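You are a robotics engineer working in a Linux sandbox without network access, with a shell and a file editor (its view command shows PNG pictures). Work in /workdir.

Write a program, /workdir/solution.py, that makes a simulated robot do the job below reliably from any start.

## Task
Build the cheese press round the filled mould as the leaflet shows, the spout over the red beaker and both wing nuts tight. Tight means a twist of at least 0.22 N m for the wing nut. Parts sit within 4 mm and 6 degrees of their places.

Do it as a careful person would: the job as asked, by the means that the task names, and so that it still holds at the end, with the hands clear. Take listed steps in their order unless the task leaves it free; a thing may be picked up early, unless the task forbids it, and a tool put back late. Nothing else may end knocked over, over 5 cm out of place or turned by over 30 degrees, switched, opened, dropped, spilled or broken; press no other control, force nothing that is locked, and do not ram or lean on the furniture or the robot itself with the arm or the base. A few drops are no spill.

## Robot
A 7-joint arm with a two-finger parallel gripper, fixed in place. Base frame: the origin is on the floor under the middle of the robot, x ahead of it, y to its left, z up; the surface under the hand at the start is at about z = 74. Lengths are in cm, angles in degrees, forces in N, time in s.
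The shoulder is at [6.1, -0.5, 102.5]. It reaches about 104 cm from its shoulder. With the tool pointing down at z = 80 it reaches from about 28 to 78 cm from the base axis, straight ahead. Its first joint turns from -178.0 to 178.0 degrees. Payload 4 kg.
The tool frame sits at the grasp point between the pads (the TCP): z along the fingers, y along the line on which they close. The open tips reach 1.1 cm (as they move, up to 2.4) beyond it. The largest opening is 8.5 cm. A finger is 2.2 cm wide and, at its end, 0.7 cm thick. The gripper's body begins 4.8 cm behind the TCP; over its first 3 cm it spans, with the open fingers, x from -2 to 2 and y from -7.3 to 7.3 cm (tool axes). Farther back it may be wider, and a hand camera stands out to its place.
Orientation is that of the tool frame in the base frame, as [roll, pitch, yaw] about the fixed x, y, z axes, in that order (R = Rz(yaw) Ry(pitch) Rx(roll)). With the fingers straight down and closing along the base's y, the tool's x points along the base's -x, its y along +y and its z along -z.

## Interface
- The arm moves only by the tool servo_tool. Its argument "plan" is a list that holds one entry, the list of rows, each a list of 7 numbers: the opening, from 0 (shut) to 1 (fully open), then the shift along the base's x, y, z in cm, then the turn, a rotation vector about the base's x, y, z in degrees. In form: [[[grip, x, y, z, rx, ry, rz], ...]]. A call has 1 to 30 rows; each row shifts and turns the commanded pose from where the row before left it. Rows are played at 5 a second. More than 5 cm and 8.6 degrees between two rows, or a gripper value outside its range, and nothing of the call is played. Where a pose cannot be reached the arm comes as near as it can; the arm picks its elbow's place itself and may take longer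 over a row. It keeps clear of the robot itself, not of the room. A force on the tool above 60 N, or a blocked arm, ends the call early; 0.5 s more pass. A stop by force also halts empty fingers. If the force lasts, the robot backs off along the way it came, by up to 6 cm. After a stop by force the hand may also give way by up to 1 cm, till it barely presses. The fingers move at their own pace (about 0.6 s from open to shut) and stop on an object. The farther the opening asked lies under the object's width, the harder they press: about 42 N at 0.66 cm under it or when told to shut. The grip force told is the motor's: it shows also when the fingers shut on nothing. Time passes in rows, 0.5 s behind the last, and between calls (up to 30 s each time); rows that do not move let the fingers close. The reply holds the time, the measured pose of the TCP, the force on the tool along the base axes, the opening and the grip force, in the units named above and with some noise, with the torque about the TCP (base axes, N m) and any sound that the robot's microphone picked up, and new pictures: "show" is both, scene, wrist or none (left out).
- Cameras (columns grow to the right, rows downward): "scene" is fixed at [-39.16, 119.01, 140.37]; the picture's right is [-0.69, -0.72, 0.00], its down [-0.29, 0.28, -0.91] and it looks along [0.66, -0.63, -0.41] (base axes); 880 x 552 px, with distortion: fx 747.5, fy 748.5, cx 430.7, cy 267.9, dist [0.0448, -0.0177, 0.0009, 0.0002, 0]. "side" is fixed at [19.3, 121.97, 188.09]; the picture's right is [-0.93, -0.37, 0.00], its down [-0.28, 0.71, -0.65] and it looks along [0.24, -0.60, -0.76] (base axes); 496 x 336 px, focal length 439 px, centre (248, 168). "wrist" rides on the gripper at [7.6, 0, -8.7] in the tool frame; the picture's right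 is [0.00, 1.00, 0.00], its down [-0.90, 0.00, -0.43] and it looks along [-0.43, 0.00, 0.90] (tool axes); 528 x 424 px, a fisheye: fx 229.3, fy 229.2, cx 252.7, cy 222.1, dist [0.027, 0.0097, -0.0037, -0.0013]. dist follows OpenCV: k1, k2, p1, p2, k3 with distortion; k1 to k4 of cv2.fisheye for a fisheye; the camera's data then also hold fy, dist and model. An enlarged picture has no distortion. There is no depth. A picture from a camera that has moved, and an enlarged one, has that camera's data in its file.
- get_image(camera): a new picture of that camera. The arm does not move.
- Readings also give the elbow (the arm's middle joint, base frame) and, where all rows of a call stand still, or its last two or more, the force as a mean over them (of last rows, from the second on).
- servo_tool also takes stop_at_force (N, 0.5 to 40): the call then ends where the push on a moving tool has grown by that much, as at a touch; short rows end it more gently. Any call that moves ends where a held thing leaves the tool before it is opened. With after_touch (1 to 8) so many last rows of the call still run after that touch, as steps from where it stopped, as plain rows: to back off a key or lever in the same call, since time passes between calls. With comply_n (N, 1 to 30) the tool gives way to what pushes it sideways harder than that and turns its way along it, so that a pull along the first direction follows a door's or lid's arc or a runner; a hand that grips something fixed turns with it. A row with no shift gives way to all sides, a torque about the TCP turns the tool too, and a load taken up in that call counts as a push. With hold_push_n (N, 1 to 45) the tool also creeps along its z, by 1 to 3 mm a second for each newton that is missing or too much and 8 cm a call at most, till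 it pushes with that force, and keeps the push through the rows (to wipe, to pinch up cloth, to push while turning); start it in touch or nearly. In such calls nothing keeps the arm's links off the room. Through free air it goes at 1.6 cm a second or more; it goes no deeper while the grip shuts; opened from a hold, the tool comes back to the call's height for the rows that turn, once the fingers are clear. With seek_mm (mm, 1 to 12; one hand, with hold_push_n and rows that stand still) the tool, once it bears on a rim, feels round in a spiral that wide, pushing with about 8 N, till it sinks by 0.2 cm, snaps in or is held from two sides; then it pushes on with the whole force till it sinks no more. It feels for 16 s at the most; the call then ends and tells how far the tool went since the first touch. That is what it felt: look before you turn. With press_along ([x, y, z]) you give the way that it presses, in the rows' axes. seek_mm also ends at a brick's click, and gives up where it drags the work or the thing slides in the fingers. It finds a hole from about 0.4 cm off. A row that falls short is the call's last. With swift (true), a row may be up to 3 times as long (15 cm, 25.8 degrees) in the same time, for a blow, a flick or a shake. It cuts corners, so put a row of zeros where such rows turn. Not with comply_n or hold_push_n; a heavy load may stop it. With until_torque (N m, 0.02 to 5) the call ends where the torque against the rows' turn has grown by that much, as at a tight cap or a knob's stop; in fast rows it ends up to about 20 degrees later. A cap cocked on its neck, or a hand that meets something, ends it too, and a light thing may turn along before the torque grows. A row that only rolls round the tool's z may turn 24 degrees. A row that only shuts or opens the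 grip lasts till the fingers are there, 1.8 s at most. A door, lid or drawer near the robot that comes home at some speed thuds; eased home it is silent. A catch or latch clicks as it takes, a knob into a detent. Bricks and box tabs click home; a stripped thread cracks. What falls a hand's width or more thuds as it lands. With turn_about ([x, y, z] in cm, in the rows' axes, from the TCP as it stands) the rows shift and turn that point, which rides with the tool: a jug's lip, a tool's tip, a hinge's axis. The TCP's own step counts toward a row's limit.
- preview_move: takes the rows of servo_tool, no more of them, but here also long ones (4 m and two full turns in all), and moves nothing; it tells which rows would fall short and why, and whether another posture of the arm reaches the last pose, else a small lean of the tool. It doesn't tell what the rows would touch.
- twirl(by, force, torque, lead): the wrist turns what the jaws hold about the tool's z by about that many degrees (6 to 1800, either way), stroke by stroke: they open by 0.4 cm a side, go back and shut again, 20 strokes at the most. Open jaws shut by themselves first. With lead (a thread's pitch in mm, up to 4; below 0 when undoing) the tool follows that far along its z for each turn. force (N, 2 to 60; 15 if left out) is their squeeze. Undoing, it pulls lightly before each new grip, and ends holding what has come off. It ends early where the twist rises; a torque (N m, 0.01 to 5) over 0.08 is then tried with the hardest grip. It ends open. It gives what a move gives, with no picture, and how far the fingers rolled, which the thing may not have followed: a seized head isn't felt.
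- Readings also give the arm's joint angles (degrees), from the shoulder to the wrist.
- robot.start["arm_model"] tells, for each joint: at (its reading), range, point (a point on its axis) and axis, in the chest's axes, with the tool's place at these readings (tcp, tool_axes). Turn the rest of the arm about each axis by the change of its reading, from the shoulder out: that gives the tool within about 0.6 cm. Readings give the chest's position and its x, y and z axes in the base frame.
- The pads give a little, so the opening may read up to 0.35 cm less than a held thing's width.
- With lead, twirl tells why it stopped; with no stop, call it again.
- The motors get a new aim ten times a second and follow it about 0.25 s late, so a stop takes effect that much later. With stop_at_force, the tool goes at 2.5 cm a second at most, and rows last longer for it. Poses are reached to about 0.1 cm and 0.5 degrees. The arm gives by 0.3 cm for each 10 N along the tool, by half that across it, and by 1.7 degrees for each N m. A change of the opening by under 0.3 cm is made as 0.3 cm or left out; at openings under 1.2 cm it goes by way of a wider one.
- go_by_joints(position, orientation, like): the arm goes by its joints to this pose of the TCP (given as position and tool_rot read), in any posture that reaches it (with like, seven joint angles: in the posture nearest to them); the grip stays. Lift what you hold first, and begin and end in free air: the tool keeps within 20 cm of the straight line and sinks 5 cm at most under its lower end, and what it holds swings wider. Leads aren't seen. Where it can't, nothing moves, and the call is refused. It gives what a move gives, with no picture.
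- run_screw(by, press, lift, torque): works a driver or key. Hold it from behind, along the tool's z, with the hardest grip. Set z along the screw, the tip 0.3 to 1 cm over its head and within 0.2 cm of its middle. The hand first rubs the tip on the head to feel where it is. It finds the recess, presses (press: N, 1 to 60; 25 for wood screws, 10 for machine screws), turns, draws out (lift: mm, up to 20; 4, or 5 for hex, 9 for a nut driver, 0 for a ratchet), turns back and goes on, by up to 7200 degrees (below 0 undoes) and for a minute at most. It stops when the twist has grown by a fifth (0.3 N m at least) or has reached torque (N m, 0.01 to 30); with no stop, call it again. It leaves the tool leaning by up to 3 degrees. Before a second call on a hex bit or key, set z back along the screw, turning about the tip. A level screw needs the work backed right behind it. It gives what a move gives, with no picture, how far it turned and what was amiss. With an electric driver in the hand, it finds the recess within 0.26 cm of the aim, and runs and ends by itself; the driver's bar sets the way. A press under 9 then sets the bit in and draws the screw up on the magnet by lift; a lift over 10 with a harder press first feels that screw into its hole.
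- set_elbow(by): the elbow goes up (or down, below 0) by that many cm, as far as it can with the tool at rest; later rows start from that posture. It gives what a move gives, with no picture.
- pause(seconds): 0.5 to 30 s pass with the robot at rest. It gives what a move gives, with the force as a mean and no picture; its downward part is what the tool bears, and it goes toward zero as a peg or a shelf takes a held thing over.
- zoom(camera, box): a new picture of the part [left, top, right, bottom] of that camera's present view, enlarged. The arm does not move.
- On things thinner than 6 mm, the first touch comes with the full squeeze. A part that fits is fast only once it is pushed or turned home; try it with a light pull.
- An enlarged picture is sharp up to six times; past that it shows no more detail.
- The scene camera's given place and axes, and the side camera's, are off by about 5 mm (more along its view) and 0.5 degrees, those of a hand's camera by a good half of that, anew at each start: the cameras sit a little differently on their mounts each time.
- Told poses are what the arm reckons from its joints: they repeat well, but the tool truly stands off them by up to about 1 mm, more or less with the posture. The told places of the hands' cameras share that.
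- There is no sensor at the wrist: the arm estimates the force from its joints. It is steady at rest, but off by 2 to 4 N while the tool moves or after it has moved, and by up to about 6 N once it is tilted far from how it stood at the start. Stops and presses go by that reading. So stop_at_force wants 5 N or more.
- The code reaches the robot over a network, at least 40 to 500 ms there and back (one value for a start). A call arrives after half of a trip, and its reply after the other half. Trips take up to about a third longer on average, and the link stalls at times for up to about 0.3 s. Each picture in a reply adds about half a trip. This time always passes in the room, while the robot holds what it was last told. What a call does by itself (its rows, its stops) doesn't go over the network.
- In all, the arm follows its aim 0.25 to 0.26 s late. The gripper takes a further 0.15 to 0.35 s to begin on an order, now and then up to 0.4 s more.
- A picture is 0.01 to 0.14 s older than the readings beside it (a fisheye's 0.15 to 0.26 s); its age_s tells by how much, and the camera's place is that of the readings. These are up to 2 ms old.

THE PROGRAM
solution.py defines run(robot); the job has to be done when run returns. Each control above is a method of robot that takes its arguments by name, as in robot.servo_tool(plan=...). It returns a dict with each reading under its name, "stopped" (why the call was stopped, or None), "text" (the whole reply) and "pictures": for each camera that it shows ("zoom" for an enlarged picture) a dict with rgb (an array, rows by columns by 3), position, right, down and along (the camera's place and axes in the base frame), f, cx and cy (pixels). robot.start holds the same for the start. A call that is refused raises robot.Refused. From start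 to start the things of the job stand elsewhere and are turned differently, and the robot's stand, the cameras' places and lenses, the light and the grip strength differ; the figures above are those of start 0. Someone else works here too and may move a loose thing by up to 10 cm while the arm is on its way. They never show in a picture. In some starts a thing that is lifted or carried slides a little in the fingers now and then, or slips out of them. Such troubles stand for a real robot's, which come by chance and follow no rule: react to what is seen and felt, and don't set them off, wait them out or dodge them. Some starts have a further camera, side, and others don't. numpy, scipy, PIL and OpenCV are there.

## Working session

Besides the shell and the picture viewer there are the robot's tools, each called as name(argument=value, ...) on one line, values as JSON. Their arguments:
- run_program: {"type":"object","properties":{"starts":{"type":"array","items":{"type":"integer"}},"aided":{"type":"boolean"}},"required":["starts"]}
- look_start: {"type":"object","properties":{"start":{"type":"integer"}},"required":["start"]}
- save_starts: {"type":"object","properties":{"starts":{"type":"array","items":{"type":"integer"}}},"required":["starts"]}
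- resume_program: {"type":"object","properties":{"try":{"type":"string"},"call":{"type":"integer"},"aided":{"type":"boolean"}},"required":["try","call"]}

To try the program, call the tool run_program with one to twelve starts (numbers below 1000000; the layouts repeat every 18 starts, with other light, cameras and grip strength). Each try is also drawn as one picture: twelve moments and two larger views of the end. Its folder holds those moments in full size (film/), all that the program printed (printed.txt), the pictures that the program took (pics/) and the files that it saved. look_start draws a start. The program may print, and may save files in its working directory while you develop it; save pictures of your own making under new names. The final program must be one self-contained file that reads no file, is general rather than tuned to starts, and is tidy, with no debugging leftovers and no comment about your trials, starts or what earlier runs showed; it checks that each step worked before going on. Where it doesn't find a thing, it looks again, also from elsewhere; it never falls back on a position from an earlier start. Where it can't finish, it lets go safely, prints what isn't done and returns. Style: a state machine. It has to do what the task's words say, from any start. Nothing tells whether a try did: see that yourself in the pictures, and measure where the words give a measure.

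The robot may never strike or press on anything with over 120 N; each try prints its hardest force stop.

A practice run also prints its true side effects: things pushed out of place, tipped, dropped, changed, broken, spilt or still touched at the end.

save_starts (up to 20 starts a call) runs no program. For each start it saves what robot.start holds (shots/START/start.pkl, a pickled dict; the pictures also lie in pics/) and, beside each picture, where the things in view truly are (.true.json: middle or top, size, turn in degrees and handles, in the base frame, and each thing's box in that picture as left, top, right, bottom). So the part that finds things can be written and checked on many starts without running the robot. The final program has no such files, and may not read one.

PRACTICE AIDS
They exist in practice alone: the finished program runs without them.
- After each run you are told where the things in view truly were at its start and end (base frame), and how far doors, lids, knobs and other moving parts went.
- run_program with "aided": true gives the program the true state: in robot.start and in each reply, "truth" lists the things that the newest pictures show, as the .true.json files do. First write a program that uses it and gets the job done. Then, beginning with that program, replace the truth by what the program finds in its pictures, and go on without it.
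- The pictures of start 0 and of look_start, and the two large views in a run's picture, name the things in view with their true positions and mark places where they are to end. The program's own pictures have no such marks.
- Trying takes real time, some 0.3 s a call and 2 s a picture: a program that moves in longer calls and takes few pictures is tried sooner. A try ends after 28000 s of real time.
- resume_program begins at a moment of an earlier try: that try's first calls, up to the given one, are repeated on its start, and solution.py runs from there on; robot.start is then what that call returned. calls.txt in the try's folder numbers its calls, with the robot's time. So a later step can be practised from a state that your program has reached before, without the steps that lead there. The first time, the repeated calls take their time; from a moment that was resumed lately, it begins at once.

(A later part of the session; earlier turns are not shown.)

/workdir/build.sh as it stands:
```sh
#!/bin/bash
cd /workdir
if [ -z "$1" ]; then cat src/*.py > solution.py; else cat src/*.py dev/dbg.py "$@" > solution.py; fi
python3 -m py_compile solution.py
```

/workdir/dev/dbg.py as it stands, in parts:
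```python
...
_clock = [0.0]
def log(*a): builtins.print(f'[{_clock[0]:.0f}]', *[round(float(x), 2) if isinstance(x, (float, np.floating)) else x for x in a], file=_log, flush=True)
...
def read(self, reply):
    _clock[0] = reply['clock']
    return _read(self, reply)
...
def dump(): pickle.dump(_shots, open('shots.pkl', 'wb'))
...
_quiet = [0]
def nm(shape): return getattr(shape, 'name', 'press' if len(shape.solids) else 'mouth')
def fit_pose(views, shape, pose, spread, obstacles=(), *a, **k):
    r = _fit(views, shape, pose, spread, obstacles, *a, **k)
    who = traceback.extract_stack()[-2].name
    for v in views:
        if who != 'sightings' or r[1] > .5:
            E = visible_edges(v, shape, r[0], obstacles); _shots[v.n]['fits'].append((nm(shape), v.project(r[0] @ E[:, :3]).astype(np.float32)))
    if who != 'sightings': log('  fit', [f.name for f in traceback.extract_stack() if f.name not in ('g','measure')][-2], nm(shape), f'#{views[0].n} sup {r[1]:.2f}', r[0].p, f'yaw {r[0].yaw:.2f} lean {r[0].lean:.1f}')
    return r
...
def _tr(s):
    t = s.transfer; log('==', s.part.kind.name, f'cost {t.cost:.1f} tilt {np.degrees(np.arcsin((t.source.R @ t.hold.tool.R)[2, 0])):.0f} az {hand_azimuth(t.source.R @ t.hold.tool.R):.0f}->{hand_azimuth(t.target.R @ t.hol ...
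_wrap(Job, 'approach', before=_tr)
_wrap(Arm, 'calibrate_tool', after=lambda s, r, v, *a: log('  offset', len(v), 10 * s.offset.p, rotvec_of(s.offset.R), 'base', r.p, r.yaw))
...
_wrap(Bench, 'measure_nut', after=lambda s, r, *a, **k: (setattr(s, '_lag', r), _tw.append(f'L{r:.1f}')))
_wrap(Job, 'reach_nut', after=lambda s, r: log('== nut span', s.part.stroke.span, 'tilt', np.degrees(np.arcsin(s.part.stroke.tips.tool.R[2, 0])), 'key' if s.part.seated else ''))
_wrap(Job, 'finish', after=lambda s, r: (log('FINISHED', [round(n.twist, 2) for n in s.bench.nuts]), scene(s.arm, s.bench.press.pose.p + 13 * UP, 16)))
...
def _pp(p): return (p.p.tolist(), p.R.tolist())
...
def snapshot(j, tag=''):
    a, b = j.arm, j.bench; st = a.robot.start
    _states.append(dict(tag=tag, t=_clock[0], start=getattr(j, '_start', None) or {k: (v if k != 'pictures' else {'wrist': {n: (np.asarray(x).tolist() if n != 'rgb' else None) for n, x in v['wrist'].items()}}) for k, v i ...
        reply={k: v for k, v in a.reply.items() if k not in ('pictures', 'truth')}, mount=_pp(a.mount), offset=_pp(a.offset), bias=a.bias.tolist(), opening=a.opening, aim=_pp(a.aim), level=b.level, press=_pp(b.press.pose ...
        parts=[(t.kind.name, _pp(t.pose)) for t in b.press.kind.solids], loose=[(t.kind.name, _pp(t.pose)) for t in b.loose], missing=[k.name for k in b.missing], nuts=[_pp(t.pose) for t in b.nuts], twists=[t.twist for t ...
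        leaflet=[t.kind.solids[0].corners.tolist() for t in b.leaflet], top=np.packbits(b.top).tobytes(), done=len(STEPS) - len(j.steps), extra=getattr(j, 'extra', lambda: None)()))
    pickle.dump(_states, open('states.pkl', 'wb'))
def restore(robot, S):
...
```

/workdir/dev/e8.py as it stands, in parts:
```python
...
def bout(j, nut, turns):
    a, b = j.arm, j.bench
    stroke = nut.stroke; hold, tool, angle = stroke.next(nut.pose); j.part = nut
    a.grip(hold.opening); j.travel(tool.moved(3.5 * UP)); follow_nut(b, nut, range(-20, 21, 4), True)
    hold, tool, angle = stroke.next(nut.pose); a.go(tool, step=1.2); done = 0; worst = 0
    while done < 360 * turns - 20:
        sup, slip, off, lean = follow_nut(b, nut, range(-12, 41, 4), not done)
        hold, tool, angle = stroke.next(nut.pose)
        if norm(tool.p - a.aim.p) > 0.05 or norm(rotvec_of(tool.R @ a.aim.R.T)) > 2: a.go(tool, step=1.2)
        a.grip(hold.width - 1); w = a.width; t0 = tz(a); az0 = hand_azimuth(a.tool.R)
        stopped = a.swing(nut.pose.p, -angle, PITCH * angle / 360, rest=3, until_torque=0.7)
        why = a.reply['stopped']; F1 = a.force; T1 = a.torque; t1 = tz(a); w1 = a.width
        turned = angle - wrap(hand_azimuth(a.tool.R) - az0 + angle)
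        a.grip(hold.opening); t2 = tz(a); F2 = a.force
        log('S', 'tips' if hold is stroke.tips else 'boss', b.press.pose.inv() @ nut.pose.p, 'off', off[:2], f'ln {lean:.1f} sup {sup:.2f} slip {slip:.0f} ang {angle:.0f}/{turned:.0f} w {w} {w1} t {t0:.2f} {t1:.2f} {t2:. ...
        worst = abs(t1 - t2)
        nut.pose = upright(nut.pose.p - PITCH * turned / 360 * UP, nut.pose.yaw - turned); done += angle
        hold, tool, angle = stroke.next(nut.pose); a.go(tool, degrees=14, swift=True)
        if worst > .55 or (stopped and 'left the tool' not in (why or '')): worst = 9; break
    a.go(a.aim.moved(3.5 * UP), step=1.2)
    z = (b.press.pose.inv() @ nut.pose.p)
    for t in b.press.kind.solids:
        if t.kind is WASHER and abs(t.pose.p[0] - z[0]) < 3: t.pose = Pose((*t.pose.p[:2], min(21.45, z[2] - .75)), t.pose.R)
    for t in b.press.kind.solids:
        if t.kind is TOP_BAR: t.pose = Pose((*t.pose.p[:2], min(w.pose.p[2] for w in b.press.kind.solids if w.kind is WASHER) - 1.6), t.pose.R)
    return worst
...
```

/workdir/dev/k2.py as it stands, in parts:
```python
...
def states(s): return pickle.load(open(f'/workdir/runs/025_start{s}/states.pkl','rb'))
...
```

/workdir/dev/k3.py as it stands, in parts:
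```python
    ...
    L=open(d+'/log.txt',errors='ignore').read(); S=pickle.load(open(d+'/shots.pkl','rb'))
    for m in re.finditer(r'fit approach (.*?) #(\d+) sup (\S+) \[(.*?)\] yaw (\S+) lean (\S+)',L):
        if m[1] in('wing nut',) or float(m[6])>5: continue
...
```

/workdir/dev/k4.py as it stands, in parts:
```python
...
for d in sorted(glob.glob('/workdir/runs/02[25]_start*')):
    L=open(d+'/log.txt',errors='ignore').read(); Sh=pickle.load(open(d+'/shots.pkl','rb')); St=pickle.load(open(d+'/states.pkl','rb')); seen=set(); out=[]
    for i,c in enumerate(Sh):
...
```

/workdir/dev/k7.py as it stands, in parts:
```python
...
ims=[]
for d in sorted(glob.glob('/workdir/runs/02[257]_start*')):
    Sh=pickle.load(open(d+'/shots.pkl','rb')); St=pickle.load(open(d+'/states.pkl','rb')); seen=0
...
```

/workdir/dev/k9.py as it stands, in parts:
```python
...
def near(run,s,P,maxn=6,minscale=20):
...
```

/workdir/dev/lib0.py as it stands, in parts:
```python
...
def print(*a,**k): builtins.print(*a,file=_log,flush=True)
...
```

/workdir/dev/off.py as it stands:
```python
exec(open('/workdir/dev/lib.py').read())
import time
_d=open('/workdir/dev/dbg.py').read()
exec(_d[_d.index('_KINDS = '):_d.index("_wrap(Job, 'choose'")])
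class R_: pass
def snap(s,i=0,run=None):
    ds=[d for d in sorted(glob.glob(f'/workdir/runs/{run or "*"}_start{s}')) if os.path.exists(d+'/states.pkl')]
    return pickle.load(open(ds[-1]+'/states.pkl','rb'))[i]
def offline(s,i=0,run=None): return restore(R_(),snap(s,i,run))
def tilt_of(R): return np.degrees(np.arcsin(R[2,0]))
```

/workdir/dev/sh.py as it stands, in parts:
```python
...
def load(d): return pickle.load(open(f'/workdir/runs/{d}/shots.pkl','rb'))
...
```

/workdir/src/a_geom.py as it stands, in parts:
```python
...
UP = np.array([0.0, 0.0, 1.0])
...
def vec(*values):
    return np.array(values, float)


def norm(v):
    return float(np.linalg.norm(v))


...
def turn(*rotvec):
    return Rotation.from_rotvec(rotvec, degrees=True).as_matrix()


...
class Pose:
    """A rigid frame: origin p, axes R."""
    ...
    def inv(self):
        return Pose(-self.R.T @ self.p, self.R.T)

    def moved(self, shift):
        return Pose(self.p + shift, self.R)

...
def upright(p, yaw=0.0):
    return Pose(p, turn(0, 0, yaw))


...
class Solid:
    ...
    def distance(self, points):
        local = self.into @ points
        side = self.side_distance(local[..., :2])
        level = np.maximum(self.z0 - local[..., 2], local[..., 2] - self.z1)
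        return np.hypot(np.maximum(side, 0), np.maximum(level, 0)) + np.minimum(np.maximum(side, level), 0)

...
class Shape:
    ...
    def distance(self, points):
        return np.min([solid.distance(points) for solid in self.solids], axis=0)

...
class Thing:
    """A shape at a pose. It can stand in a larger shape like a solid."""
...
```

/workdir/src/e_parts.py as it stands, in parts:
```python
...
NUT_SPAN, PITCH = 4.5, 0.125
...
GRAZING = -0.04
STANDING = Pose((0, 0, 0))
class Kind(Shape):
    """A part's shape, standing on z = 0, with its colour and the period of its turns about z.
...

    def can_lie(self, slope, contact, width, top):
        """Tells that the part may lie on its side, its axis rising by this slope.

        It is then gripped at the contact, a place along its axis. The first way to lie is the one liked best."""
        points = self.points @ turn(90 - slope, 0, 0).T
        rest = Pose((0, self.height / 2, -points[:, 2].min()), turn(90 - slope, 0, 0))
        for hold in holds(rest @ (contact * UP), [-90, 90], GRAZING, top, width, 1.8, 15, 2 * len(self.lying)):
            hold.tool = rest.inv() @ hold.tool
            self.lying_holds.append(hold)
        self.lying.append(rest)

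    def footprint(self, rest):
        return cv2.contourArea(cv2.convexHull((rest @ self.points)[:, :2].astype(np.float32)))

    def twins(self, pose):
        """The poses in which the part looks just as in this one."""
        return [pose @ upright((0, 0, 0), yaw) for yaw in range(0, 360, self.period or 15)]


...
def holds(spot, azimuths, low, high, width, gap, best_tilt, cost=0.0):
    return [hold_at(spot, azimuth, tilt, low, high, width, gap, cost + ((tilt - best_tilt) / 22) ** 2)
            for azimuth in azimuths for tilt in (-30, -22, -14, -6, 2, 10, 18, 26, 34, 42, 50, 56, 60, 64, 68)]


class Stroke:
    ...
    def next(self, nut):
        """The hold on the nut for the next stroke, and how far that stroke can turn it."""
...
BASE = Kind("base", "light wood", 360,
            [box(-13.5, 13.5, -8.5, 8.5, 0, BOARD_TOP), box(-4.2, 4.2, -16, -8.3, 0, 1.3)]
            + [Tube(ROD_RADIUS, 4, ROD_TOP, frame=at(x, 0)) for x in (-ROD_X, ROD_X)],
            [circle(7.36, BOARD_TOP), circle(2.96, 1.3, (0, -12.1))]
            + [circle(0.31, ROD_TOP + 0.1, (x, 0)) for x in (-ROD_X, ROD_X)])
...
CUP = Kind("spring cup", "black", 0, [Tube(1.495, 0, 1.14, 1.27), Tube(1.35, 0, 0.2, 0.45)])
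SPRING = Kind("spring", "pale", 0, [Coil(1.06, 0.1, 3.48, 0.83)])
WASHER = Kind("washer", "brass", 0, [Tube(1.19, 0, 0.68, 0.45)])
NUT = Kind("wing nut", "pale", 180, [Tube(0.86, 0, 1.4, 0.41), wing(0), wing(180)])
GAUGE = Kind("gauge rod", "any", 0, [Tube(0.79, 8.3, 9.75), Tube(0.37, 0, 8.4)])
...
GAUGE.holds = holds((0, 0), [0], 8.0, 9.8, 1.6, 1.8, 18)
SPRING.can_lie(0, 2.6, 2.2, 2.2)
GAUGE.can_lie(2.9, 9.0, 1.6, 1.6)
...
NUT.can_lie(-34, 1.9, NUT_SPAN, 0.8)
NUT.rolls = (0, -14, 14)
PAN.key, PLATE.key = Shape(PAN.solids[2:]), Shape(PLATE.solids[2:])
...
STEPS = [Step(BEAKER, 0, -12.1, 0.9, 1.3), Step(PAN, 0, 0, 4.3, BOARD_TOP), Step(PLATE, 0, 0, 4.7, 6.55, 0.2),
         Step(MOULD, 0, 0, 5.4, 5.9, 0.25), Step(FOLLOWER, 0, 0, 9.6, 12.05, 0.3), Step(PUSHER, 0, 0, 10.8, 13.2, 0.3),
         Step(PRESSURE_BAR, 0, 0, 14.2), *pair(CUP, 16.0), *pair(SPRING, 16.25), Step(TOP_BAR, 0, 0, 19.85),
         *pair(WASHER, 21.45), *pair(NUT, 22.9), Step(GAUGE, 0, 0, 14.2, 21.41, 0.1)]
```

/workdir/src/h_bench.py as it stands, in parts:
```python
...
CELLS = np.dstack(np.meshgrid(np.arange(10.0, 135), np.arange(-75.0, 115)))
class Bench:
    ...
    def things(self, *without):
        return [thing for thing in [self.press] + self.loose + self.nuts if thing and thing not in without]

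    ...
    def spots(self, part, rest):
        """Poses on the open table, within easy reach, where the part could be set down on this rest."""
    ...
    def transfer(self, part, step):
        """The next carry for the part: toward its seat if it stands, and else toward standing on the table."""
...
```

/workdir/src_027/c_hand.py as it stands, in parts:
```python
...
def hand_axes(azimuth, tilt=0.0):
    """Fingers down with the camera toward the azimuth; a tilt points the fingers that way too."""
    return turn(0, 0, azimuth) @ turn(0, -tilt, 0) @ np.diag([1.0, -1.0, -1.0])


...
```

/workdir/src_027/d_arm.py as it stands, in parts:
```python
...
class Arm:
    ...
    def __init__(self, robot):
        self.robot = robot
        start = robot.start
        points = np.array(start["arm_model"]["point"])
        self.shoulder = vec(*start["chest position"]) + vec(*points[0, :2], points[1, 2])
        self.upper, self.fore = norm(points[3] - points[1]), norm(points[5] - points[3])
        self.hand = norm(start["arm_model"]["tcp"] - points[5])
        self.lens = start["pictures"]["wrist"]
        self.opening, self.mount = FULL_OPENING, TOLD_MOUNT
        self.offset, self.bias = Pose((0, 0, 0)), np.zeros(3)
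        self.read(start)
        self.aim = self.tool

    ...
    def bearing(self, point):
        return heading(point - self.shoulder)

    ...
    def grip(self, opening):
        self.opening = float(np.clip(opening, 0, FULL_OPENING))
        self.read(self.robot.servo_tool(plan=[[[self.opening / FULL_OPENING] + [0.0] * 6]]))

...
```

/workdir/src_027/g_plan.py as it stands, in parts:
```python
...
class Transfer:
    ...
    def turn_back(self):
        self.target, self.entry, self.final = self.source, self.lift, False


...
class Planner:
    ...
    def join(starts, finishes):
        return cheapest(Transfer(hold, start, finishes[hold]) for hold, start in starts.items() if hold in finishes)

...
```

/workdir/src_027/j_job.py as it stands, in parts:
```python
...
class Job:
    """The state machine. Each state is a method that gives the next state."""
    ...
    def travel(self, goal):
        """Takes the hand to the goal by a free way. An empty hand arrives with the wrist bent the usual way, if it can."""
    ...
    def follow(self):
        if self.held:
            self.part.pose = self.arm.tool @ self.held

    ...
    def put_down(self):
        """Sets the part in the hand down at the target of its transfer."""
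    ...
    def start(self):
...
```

```bash
cd /workdir; python3 - <<'E'
def sub(f,a,b):
    s=open(f).read(); assert s.count(a)==1,(f,a,s.count(a)); open(f,'w').write(s.replace(a,b))
s=open('src/e_parts.py').read()
a=s.index('    def can_lie'); b=s.index('    def footprint')
s=s[:a]+'''    def can_lie(self, slope, holds):
        """Adds a way to lie, with the axis rising toward -y by this slope, and the holds on the part as it lies so.

        A part that is laid down is laid in the first of these ways."""
        tipped = turn(90 - slope, 0, 0)
        self.lying.append(Pose((0, self.height / 2, -(self.points @ tipped[2]).min()), tipped))
        for hold in holds:
            hold.tool = self.lying[-1].inv() @ hold.tool
        self.lying_holds += holds

'''+s[b:]
a=s.index('SPRING.can_lie'); b=s.index('NUT.rolls')
s=s[:a]+'''SPRING.can_lie(0, holds((0, -0.8), [-90, 90], 0.1, 2.2, 2.2, 1.8, 15) + holds((0, -0.8), [-90, 90], 0.6, 1.5, 2.2, 0.9, 15, 2)
               + holds((0.5, 0), [0, 180], 0.5, 2.2, 3.6, 1.3, 15, 2))
GAUGE.can_lie(2.9, holds((0, -4.1), [-90, 90], GRAZING, 1.6, 1.6, 1.8, 15))
NUT.can_lie(0, holds((0, -0.8), [-90, 90], GRAZING, 0.35, NUT_SPAN, 1.8, 15))
NUT.can_lie(-34, holds((0, -0.45), [-90, 90], GRAZING, 0.6, NUT_SPAN, 1.8, 15, 3))
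'''+s[b:]
open('src/e_parts.py','w').write(s)
sub('src/e_parts.py','''        return [pose @ upright((0, 0, 0), yaw) for yaw in range(0, 360, self.period or 15)]''',
'''        ends = [pose] + [pose @ Pose(self.height * UP, turn(180, 0, 0))] * (self is SPRING and pose.lean > 45)
        return [end @ upright((0, 0, 0), yaw) for end in ends for yaw in range(0, 360, self.period or 15)]''')
E
cat > dev/k11.py <<'E'
exec(open('/workdir/dev/off.py').read())
# Monte Carlo: a part dropped on the table, rolled till it meets something; is there a chain of carries to its seat?
kind={'spring':SPRING,'nut':NUT,'cup':CUP,'washer':WASHER,'gauge':GAUGE}[sys.argv[1]]; rng=np.random.default_rng(int(sys.argv[2])); N=int(sys.argv[3])
def chain(j,part):
    b=j.bench; out=[]
    for _ in range(5):
        t=b.transfer(part,j.steps[0])
        if not t: return out+['NONE']
        out.append(f'w{t.hold.width:.1f}/{t.hold.opening-t.hold.width:.1f} t{tilt_of(t.source.R@t.hold.tool.R):.0f} sl{np.degrees(np.arcsin((t.source.R@t.hold.tool.R)[2,1])):.0f} l{t.source.lean:.0f}>{t.target.lean:.0f}')
        if t.final: return out
        part.pose=t.target
    return out+['LOOP']
for n in range(N):
    s=rng.choice([55,57,65,54,59,61,68,56]); St=pickle.load(open(f'/workdir/runs/027_start{s}/states.pkl','rb'))
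    j=restore(R_(),[x for x in St if x['tag']==kind.name][0]); b=j.bench
    part=[t for t in b.loose if t.kind is kind][0]; others=b.things(part)+b.leaflet
    inside=cv2.distanceTransform(b.top,cv2.DIST_L2,3)
    def gap(p): return min(t.distance(p@kind.points).min() for t in others)
    while True:
        a=rng.uniform(0,1); P=part.pose.p*a+(1-a)*b.press.pose.p+rng.normal(0,5,3); P[2]=b.level
        rest=kind.lying[rng.integers(len(kind.lying))] if kind.lying else STANDING
        g=upright(P,rng.uniform(0,360))
        if gap(g@rest)<.1: continue
        for k in range(150):
            if gap(g.moved(.1*g.R[:,0])@rest)<.05: break
            g=g.moved(.1*g.R[:,0])
        else: continue
        if rng.uniform()<.5:
            for k in range(40):
                c=[h for h in (g@upright((.03,0,0),d) for d in (0,2,-2,4,-4)) if gap(h@rest)>.02]
                if c: g=c[0]
        c,r=np.round(g.p[:2]-CELLS[0,0]).astype(int)
        if inside[r,c]>2: break
    part.pose=g@rest; near=min(others,key=lambda t:t.distance(part.points).min()); t0=time.time(); p0=part.pose.p
    r=chain(j,part)
    print(s,p0.round(),getattr(near.kind,'name','press' if near is b.press else 'leaflet'),' | '.join(r),f'{time.time()-t0:.0f}s',flush=True)
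E
timeout 560 python3 dev/k11.py spring 0 16; cat /tmp/c2a.txt | cut -c1-420
```

```text
68 [57. -9. 75.] gauge holder w3.6/1.3 t2 sl0 l90>90 | w2.2/1.8 t42 sl0 l90>0 | w2.2/1.8 t26 sl0 l0>0 15s
61 [64.  5. 75.] press w2.2/0.9 t40 sl15 l90>0 | w2.2/1.8 t26 sl0 l0>0 2s
59 [ 75. -11.  75.] top bar w2.2/0.9 t40 sl15 l90>0 | w2.2/1.8 t26 sl0 l0>0 2s
61 [58.  3. 75.] press w2.2/0.9 t40 sl-15 l90>0 | w2.2/1.8 t26 sl0 l0>0 2s
65 [55. 19. 75.] press w3.6/1.3 t11 sl0 l90>90 | w2.2/1.8 t42 sl-0 l90>0 | w2.2/1.8 t26 sl0 l0>0 13s
57 [77.  2. 75.] press w2.2/1.8 t42 sl-0 l90>0 | w2.2/1.8 t26 sl0 l0>0 2s
61 [ 51. -18.  75.] washer w2.2/0.9 t-21 sl15 l90>0 | w2.2/1.8 t26 sl0 l0>0 2s
61 [58.  6. 75.] press w2.2/1.8 t42 sl0 l90>0 | w2.2/1.8 t26 sl0 l0>0 2s
59 [77. -3. 75.] wing nut w2.2/0.9 t-29 sl15 l90>0 | w2.2/1.8 t26 sl0 l0>0 21s
65 [50. 19. 75.] wing nut w2.2/1.8 t-22 sl0 l90>0 | w2.2/1.8 t18 sl0 l0>0 2s
59 [74. -1. 75.] wing nut w3.6/1.3 t18 sl0 l90>90 | w2.2/1.8 t42 sl0 l90>0 | w2.2/1.8 t26 sl0 l0>0 22s
68 [47. -4. 75.] top bar w3.6/1.3 t-34 sl-0 l90>90 | w2.2/1.8 t42 sl-0 l90>0 | w2.2/1.8 t26 sl0 l0>0 18s
56 [55.  8. 75.] press w3.6/1.3 t10 sl0 l90>90 | w2.2/1.8 t42 sl0 l90>0 | w2.2/1.8 t26 sl0 l0>0 16s
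59 [ 64. -24.  75.] gauge holder w3.6/1.3 t-11 sl-0 l90>90 | w2.2/1.8 t42 sl-0 l90>0 | w2.2/1.8 t26 sl0 l0>0 13s
54 [73. 10. 75.] press w3.6/1.3 t-5 sl-0 l90>90 | w2.2/1.8 t42 sl0 l90>0 | w2.2/1.8 t26 sl0 l0>0 14s
59 [ 67. -10.  75.] top bar w3.6/1.3 t33 sl0 l90>90 | w2.2/1.8 t42 sl0 l90>0 | w2.2/1.8 t26 sl0 l0>0 18s
18 22s weak: ['pan 1.58/1.33'] wrong: []
19 35s weak: [] wrong: ['#34 wing nut 1.38@spring', '#39 top bar 1.58@pressure bar']
21 40s weak: [] wrong: []
23 28s weak: [] wrong: ['#33 wing nut L 1.30@spring']
24 22s weak: [] wrong: []
25 45s weak: ['pan 1.73/1.31'] wrong: []
```

```bash
cd /workdir; (timeout 500 python3 dev/k11.py nut 0 14 > /tmp/a.txt; timeout 60 python3 dev/k11.py cup 0 10 >> /tmp/a.txt) & (timeout 400 python3 dev/k11.py gauge 0 8; timeout 60 python3 dev/k11.py washer 0 10) > /tmp/b.txt; wait; cat /tmp/a.txt /tmp/b.txt; cat dev/e12.py | head -30
```

```text
68 [46. 17. 75.] press NONE 2s
56 [53. 24. 75.] press NONE 1s
55 [53. 22. 75.] press NONE 1s
57 [59. 12. 75.] press NONE 1s
59 [69.  2. 75.] press NONE 1s
54 [58. 11. 75.] press NONE 2s
59 [62.  1. 75.] press NONE 1s
68 [60. -5. 75.] gauge holder NONE 1s
54 [59. 10. 75.] press NONE 1s
59 [79.  4. 75.] press w4.5/1.8 t8 sl-0 l124>90 | w4.5/1.8 t50 sl0 l90>0 | w4.5/2.2 t28 sl0 l0>0 2s
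61 [57.  7. 75.] press w4.5/1.8 t0 sl-0 l124>90 | w4.5/1.8 t50 sl0 l90>0 | w4.5/2.2 t16 sl0 l0>0 5s
57 [53. 20. 75.] press NONE 1s
59 [67.  4. 75.] press NONE 1s
54 [67. 11. 75.] press NONE 1s
68 [50.  3. 74.] top bar w3.0/1.8 t34 sl0 l0>0 0s
61 [48. -7. 74.] top bar w3.0/1.8 t10 sl0 l0>0 0s
55 [71. -3. 74.] top bar w3.0/1.8 t34 sl0 l0>0 0s
65 [61. 12. 74.] press w3.0/1.8 t18 sl0 l0>0 0s
65 [51. 18. 74.] wing nut w3.0/1.8 t26 sl0 l0>0 0s
57 [ 58. -23.  74.] top bar w3.0/1.8 t18 sl0 l0>0 0s
68 [47.  3. 74.] top bar w3.0/1.8 t26 sl0 l0>0 0s
61 [56.  9. 74.] press w3.0/1.8 t18 sl0 l0>0 0s
68 [51. 13. 74.] press w3.0/1.8 t18 sl0 l0>0 0s
54 [ 54. -10.  74.] spring w3.0/1.8 t26 sl0 l0>0 0s
68 [54.  4. 74.] press NONE 0s
61 [59.  6. 74.] press w1.6/1.8 t18 sl-0 l87>0 0s
56 [64.  6. 74.] press NONE 0s
56 [ 58. -15.  74.] gauge holder w1.6/1.8 t18 sl-0 l87>0 0s
61 [ 64. -15.  74.] gauge holder w1.6/1.8 t18 sl-0 l87>0 0s
65 [63. -2. 74.] gauge holder NONE 0s
59 [63.  4. 74.] press w1.6/1.8 t18 sl-0 l87>0 0s
56 [ 63. -15.  74.] gauge holder w1.6/1.8 t18 sl-0 l87>0 0s
68 [58. -7. 74.] gauge holder w2.4/1.8 t18 sl0 l0>0 0s
61 [63.  5. 74.] press NONE 0s
55 [61. 10. 74.] press NONE 0s
55 [ 53. -10.  74.] gauge holder NONE 0s
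65 [79. -5. 74.] washer w2.4/1.8 t26 sl0 l0>0 0s
57 [76.  4. 74.] press NONE 0s
68 [58. 10. 74.] press NONE 0s
65 [55. 19. 74.] press w2.4/1.8 t18 sl0 l0>0 0s
59 [69.  3. 74.] press NONE 0s
68 [48. -9. 74.] washer w2.4/1.8 t2 sl0 l0>0 0s
def run(robot):
    try:
        j = Job(robot); st = j.start
        while st != j.choose: st = st()
        a, b = j.arm, j.bench
        part = [t for t in b.loose if t.kind is WASHER][0]
        spot = next(b.spots(part, STANDING)).p
        log('spot', spot, b.level)
        a.grip(2.4)
        for tilt in (0, 18, 34, 50, -30):
            h = hold_at((0, 0), 0, tilt, 0.0, 0.8, 2.4, 1.8)
            T = upright(spot, a.bearing(spot)) @ h.tool
            j.travel(T.moved(2 * UP)); a.settle(T.moved(0.4 * UP))
            rows = []
            for dz in np.arange(0.3, -0.75, -0.1):
                a.play(np.array([a.aim.p, T.p + dz * UP]), np.array([T.R, T.R]), rest=3)
                rows.append(f'{dz:.1f}:{a.tool.p[2]-T.p[2]:.2f}/{a.force[2]:.1f}')
                if len(rows) == 1: f0 = a.force[2]
                if a.force[2] - f0 > 9: break
            log('PROBE', tilt, a.width, *rows)
            a.go(T.moved(4 * UP))
        for tilt, dz in ((18, .2), (18, .1), (18, 0), (18, -.1), (34, .1), (34, 0), (34, -.15), (2, .2)):
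            h = hold_at((0, 0), 0, tilt, 0.12, 0.8, 2.4, 1.8); h.tool = h.tool.moved(dz * UP)
            a.grip(h.opening)
            part.pose = upright(part.pose.p, a.bearing(part.pose.p))
            j.travel((part.pose @ h.tool).moved(4 * UP))
            old = part.pose.p
            part.pose, sup = b.measure(part, b.close_up(part.points), within=2.5)
            part.pose = upright(part.pose.p, a.bearing(part.pose.p))
            g = part.pose @ h.tool
```

```bash
cd /workdir; cat > dev/k12.py <<'E'
exec(open('/workdir/dev/off.py').read())
import re
for d in sorted(glob.glob('/workdir/runs/02[257]_start*')):
    L=open(d+'/log.txt',errors='ignore').read().split('\n'); St=pickle.load(open(d+'/states.pkl','rb')); j=restore(R_(),St[0]); P=j.bench.press; n=0
    for i,l in enumerate(L):
        if 'STOP' in l and 'left the tool' in l:
            k=max(x for x in range(i) if '==' in L[x]); name=L[k].split('== ')[1].split(' cost')[0]
            if name.startswith('nut span'): continue
            q=np.array(l[l.rindex('[')+1:l.rindex(']')].split(),float)
            m=j.arm.robot.start['arm_model']; T=Pose(m['tcp']); 
            for a in range(6,-1,-1):
                Rr=turn(*(np.array(m['axis'][a])*(q[a]-m['at'][a]))); T=Pose(Rr@(T.p-m['point'][a])+m['point'][a])
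            tcp=T.p+j.arm.robot.start['chest position']
            ap=[x for x in L[k:i] if 'fit approach' in x or 'fit measure ' in x]; src=vec(*re.search(r'sup \S+ \[(.*?)\]',ap[-1])[1].split()) if ap else tcp
            g=[float(x[1:x.index(']')]) for x in L[k:i] if ' grip ' in x]
            print(d[-11:],name,'row',l.split('row ')[1].split(':')[0],'dt',float(l[1:l.index(']')])-g[-1] if g else None,'h',round(tcp[2]-74),'from src',round(norm((tcp-src)[:2])),'to base',round(float(Thing(BASE,P.pose).distance(vec(*tcp[:2],75)[None])[0]),1))
E
python3 dev/k12.py
```

```text
022_start18 washer row 6 dt 1.0 h 7 from src 0 to base 7.1
022_start18 wing nut row 6 dt 3.0 h 7 from src 2 to base 7.1
022_start23 spring row 4 dt 6.0 h 11 from src 10 to base 36.0
022_start24 wing nut row 6 dt 2.0 h 7 from src 0 to base 20.4
022_start25 gauge rod row 5 dt 2.0 h 15 from src 1 to base 22.4
025_start37 wing nut row 18 dt 7.0 h 10 from src 32 to base 12.4
025_start37 wing nut row 5 dt 5.0 h 14 from src 10 to base 15.2
025_start47 beaker row 6 dt 2.0 h 8 from src 1 to base 26.2
025_start47 wing nut row 18 dt 8.0 h 30 from src 40 to base -1.0
025_start47 wing nut row 16 dt 6.0 h 11 from src 16 to base 8.8
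027_start54 mould row 6 dt 1.0 h 11 from src 5 to base 13.6
027_start55 wing nut row 15 dt 6.0 h 9 from src 30 to base 9.3
027_start56 pan row 6 dt 4.0 h 18 from src 7 to base 19.9
027_start56 washer row 9 dt 7.0 h 17 from src 20 to base 7.2
027_start63 follower row 5 dt 2.0 h 8 from src 1 to base 23.3
027_start63 spring row 6 dt 1.0 h 8 from src 1 to base 28.1
027_start66 spring row 12 dt 7.0 h 23 from src 21 to base -0.5
027_start66 wing nut row 6 dt 12.0 h 4 from src 16 to base 14.9
027_start66 wing nut row 6 dt 1.0 h 6 from src 3 to base 17.7
027_start68 pressure bar row 5 dt 1.0 h 7 from src 0 to base 5.0
027_start68 washer row 3 dt 6.0 h 12 from src 5 to base 16.5
027_start71 wing nut row 7 dt 6.0 h 17 from src 11 to base 26.7
```

```bash
cd /workdir; cat > dev/e13.py <<'E'
def run(robot):
    try:
        j = Job(robot); st = j.start
        while st != j.choose: st = st()
        a, b = j.arm, j.bench
        rng = np.random.default_rng(int(abs(b.press.pose.p[0]) * 100))
        def forget():
            if j.part in b.loose: b.loose.remove(j.part); b.missing.append(j.part.kind)
        b.forget = forget
        t0 = _clock[0]; n = 0
        kinds = [SPRING, NUT]
        while _clock[0] < t0 + 420:
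            kind = kinds[n % 2]; j.steps = [s for s in STEPS if s.kind is kind]; j.setbacks = []
            others = [t for t in b.loose if t.kind is kind][1:]
            for t in others: t.kind = Kind('other', 'pale', 0, kind.solids)
            st = j.choose; drops = 0
            while st and _clock[0] < t0 + 520:
                try:
                    if st == j.carry or (st == j.set_down and kind is NUT and not drops):
                        if drops:
                            j.transfer.turn_back(); j.put_down(); log('RECOVERED', kind.name); break
                        drops += 1
                        spot = next(b.spots(j.part, STANDING)).p
                        h = rng.uniform(4, 12)
                        R = a.aim.R
                        if kind is SPRING: R = hand_axes(a.bearing(spot), rng.choice([0, 50]))
                        else: R = hand_axes(a.bearing(spot), rng.choice([0, 15, 30]))
                        j.travel(Pose(spot + h * UP, R)); a.grip(j.hold.opening); j.follow(); log('DROP', kind.name, h, j.part.pose.p, j.part.pose.lean)
                        st = j.recover if j.setbacks.append('dropped') is None else 0
                    st = st()
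                except Setback as e:
                    j.setbacks.append(str(e)); st = j.recover if len(j.setbacks) <= 3 else None
            if not st: break
            n += 1
    except Exception: log(traceback.format_exc()[-900:])
    log('cpu', time.process_time()); dump()
E
python3 - <<'E'
def sub(f,a,b):
    s=open(f).read(); assert s.count(a)==1,(f,a,s.count(a)); open(f,'w').write(s.replace(a,b))
sub('/workdir/dev/dbg.py',"if f.name not in ('g','measure')","if f.name not in ('g','measure','fit','best_roll')")
sub('/workdir/dev/dbg.py',"who = traceback.extract_stack()[-2].name\n","who = 'sightings' if 'sightings' in [f.name for f in traceback.extract_stack()[-5:]] else ''\n")
sub('/workdir/dev/dbg.py',"def nm(shape): return getattr(shape, 'name', 'press' if len(shape.solids) else 'mouth')","def nm(shape): return getattr(shape, 'name', 'part' if len(shape.solids) else 'mouth')")
sub('/workdir/dev/dbg.py',"[(t.kind.name, _pp(t.pose)) for t in b.loose]","[(t.kind.name, _pp(t.pose)) for t in b.loose if t.kind.name in _KINDS]")
sub('/workdir/dev/dbg.py',"t.hold.tool.p)\n_wrap(Job, 'approach'","f'lean {t.source.lean:.0f}>{t.target.lean:.0f} w{t.hold.width}')\n_wrap(Job, 'approach'")
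E
./build.sh dev/e13.py
```

```text
(no output)
```

run_program(starts=[0,3,5,8])

```text
start 0: the program ran to its end; ended at 626 s after 440 calls; force stops 0; side effects: none; picture: runs/028_start0/film.png
truly, at the start (base frame, cm): cheese press base middle [60.7, 25.0, 85.6], turned -90.0 degrees; whey beaker middle [69.4, 65.6, 75.8], turned 132.0 degrees; whey pan middle [66.9, 49.0, 75.1], turned -101.0 degrees; draining plate middle [48.8, 71.6, 76.1], turned 101.0 degrees; filled cheese mould middle [47.0, 49.7, 77.3], turned -81.0 degrees; cheese follower middle [76.9, -19.0, 75.8], turned 71.0 degrees; pusher block middle [44.0, 37.8, 75.7], turned -153.0 degrees; pressure bar middle [70.8, 5.7, 74.9], turned 3.0 degrees; top bar middle [62.7, -0.7, 74.8], turned 0.0 degrees; gauge rod middle [64.2, -10.9, 79.4], turned -57.0 degrees; spring cup middle [52.1, -27.1, 74.6], turned 26.0 degrees; press spring middle [78.3, -1.4, 75.8], turned 45.0 degrees; thick washer middle [48.6, 6.5, 74.4], turned 59.0 degrees; spring cup middle [42.0, 0.5, 74.6], turned 151.0 degrees; press spring middle [54.2, -12.3, 75.8], turned 55.0 degrees; thick washer middle [41.7, 15.7, 74.4], turned 171.0 degrees
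truly, at the end (base frame, cm): cheese press base middle [60.7, 25.0, 85.6], turned -90.0 degrees; whey beaker middle [69.4, 65.6, 75.8], turned 132.0 degrees; whey pan middle [66.9, 49.0, 75.1], turned -101.0 degrees; draining plate middle [48.8, 71.6, 76.1], turned 101.0 degrees; filled cheese mould middle [47.0, 49.7, 77.3], turned -81.0 degrees; cheese follower middle [76.9, -19.0, 75.8], turned 71.0 degrees; pusher block middle [44.0, 37.8, 75.7], turned -153.0 degrees; pressure bar middle [70.8, 5.7, 74.9], turned 3.0 degrees; top bar middle [62.7, -0.7, 74.8], turned 0.0 degrees; gauge rod middle [64.2, -10.9, 79.4], turned -57.0 degrees; spring cup middle [52.1, -27.1, 74.6], turned 26.0 degrees; press spring middle [78.3, -1.4, 75.8], turned 45.0 degrees; thick washer middle [48.6, 6.5, 74.4], turned 59.0 degrees; spring cup middle [42.0, 0.5, 74.6], turned 151.0 degrees; press spring middle [40.8, -22.2, 75.8], turned -56.0 degrees; thick washer middle [41.7, 15.7, 74.4], turned 171.0 degrees

start 3: the program ran to its end; ended at 621 s after 531 calls; force stops 0; side effects: none; picture: runs/028_start3/film.png
truly, at the start (base frame, cm): cheese press base middle [67.6, 20.1, 85.6], turned -95.0 degrees; whey beaker middle [80.9, 61.6, 75.8], turned 172.0 degrees; whey pan middle [76.4, 46.0, 75.1], turned -108.0 degrees; draining plate middle [52.9, 68.8, 76.1], turned 159.0 degrees; filled cheese mould middle [52.7, 46.1, 77.3], turned 45.0 degrees; cheese follower middle [89.5, -11.4, 75.8], turned 171.0 degrees; pusher block middle [48.3, 22.8, 75.7], turned -7.0 degrees; pressure bar middle [59.8, -0.5, 74.9], turned -4.0 degrees; top bar middle [63.7, -32.0, 74.8], turned 101.0 degrees; gauge rod middle [61.7, -10.7, 79.4],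 turned -98.0 degrees; spring cup middle [45.1, -8.2, 74.6], turned 144.0 degrees; press spring middle [55.3, -35.3, 75.8], turned -66.0 degrees; thick washer middle [46.3, -17.1, 74.4], turned -51.0 degrees; spring cup middle [53.4, -18.7, 74.6], turned -163.0 degrees; press spring middle [76.6, -8.7, 75.8], turned -125.0 degrees; thick washer middle [75.4, -20.7, 74.4], turned -97.0 degrees
truly, at the end (base frame, cm): cheese press base middle [67.6, 20.1, 85.6], turned -95.0 degrees; whey beaker middle [80.9, 61.6, 75.8], turned 172.0 degrees; whey pan middle [76.4, 46.0, 75.1], turned -108.0 degrees; draining plate middle [52.9, 68.8, 76.1], turned 159.0 degrees; filled cheese mould middle [52.7, 46.1, 77.3], turned 45.0 degrees; cheese follower middle [89.5, -11.4, 75.8], turned 171.0 degrees; pusher block middle [48.3, 22.8, 75.7], turned -7.0 degrees; pressure bar middle [59.8, -0.5, 74.9], turned -4.0 degrees; top bar middle [63.7, -31.9, 74.8], turned 101.0 degrees; gauge rod middle [61.7, -10.7, 79.4], turned -98.0 degrees; spring cup middle [45.1, -8.2, 74.6], turned 144.0 degrees; press spring middle [55.3, -35.3, 75.8], turned -66.0 degrees; thick washer middle [46.3, -17.1, 74.4], turned -51.0 degrees; spring cup middle [53.4, -18.7, 74.6], turned -163.0 degrees; press spring middle [47.9, -29.0, 75.8], turned 8.0 degrees; thick washer middle [75.4, -20.7, 74.4], turned -97.0 degrees

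start 5: the program ran to its end; ended at 609 s after 338 calls; force stops 0; side effects: cp nut1 is still touched; picture: runs/028_start5/film.png
truly, at the start (base frame, cm): cheese press base middle [67.0, 16.8, 85.6], turned -178.0 degrees; whey beaker middle [75.9, 56.7, 75.8], turned 156.0 degrees; whey pan middle [64.4, 38.9, 75.1], turned -89.0 degrees; draining plate middle [58.3, 60.6, 76.1], turned -12.0 degrees; filled cheese mould middle [47.8, 42.2, 77.3], turned -89.0 degrees; cheese follower middle [81.6, -29.8, 75.8], turned -14.0 degrees; pusher block middle [47.2, 21.6, 75.7], turned -64.0 degrees; pressure bar middle [58.5, -3.1, 74.9], turned -4.0 degrees; top bar middle [59.0, -12.6, 74.8], turned -1.0 degrees; gauge rod middle [61.1, -19.2, 79.4], turned -93.0 degrees; spring cup middle [62.6, -38.1, 74.6], turned -54.0 degrees; press spring middle [78.9, -14.5, 75.8], turned -174.0 degrees; thick washer middle [41.0, -21.5, 74.4], turned 58.0 degrees; spring cup middle [61.0, -27.5, 74.6], turned 2.0 degrees; press spring middle [40.9, -39.8, 75.8], turned -102.0 degrees; thick washer middle [45.8, -18.3, 74.4], turned -86.0 degrees
truly, at the end (base frame, cm): cheese press base middle [67.0, 16.8, 85.6], turned -178.0 degrees; whey beaker middle [75.9, 56.7, 75.8], turned 156.0 degrees; whey pan middle [64.4, 38.9, 75.1], turned -89.0 degrees; draining plate middle [58.3, 60.6, 76.1], turned -12.0 degrees; filled cheese mould middle [47.8, 42.2, 77.3], turned -89.0 degrees; cheese follower middle [81.6, -29.8, 75.8], turned -14.0 degrees; pusher block middle [41.4, 16.9, 75.7], turned -65.0 degrees; pressure bar middle [58.5, -3.1, 74.9], turned -4.0 degrees; top bar middle [59.0, -12.6, 74.8], turned -1.0 degrees; gauge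 rod middle [61.1, -19.2, 79.4], turned -93.0 degrees; spring cup middle [63.0, -39.3, 74.6], turned -53.0 degrees; press spring middle [41.9, 31.2, 75.8], turned -38.0 degrees; thick washer middle [41.0, -21.5, 74.4], turned 58.0 degrees; spring cup middle [61.1, -27.1, 74.6], turned 6.0 degrees; press spring middle [40.9, -39.8, 75.8], turned -102.0 degrees; thick washer middle [45.8, -18.3, 74.4], turned -86.0 degrees

start 8: the program ran to its end; ended at 562 s after 347 calls; force stops 0; side effects: cp spring1 is still touched; cp base is still touched; picture: runs/028_start8/film.png
truly, at the start (base frame, cm): cheese press base middle [45.6, 29.1, 85.6], turned -88.0 degrees; whey beaker middle [48.5, 65.6, 75.8], turned 70.0 degrees; whey pan middle [49.6, 52.6, 75.1], turned -85.0 degrees; draining plate middle [43.5, 80.9, 76.1], turned -31.0 degrees; filled cheese mould middle [31.2, 51.6, 77.3], turned 89.0 degrees; cheese follower middle [63.4, -11.1, 75.8], turned 104.0 degrees; pusher block middle [27.7, 61.9, 75.7], turned -159.0 degrees; pressure bar middle [46.5, 11.0, 74.9], turned 0.0 degrees; top bar middle [70.7, 12.1, 74.8], turned 96.0 degrees; gauge rod middle [44.0, -3.2, 79.4], turned -67.0 degrees; spring cup middle [54.9, -1.7, 74.6], turned 24.0 degrees; press spring middle [25.8, -5.4, 75.8], turned 62.0 degrees; thick washer middle [43.2, -19.5, 74.4], turned 48.0 degrees; spring cup middle [30.5, -13.6, 74.6], turned 160.0 degrees; press spring middle [31.1, -6.7, 75.8], turned -42.0 degrees; thick washer middle [26.0, -20.6, 74.4], turned 20.0 degrees
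truly, at the end (base frame, cm): cheese press base middle [52.0, 24.2, 85.6], turned -69.0 degrees; whey beaker middle [48.5, 65.6, 75.8], turned 70.0 degrees; whey pan middle [49.6, 52.6, 75.1], turned -85.0 degrees; draining plate middle [43.5, 80.9, 76.1], turned -31.0 degrees; filled cheese mould middle [31.2, 51.6, 77.3], turned 89.0 degrees; cheese follower middle [63.4, -11.1, 75.8], turned 104.0 degrees; pusher block middle [27.7, 61.9, 75.7], turned -159.0 degrees; pressure bar middle [47.3, 8.4, 74.9], turned -6.0 degrees; top bar middle [70.7, 12.1, 74.8], turned 96.0 degrees; gauge rod middle [44.0, -3.2, 79.4], turned -67.0 degrees; spring cup middle [54.9, -1.7, 74.6], turned 24.0 degrees; press spring middle [25.8, -5.4, 75.8], turned 62.0 degrees; thick washer middle [43.2, -19.5, 74.4], turned 48.0 degrees; spring cup middle [30.5, -13.6, 74.6], turned 160.0 degrees; press spring middle [69.0, -18.8, 85.5], turned 24.0 degrees; thick washer middle [26.0, -20.6, 74.4], turned 20.0 degrees
```

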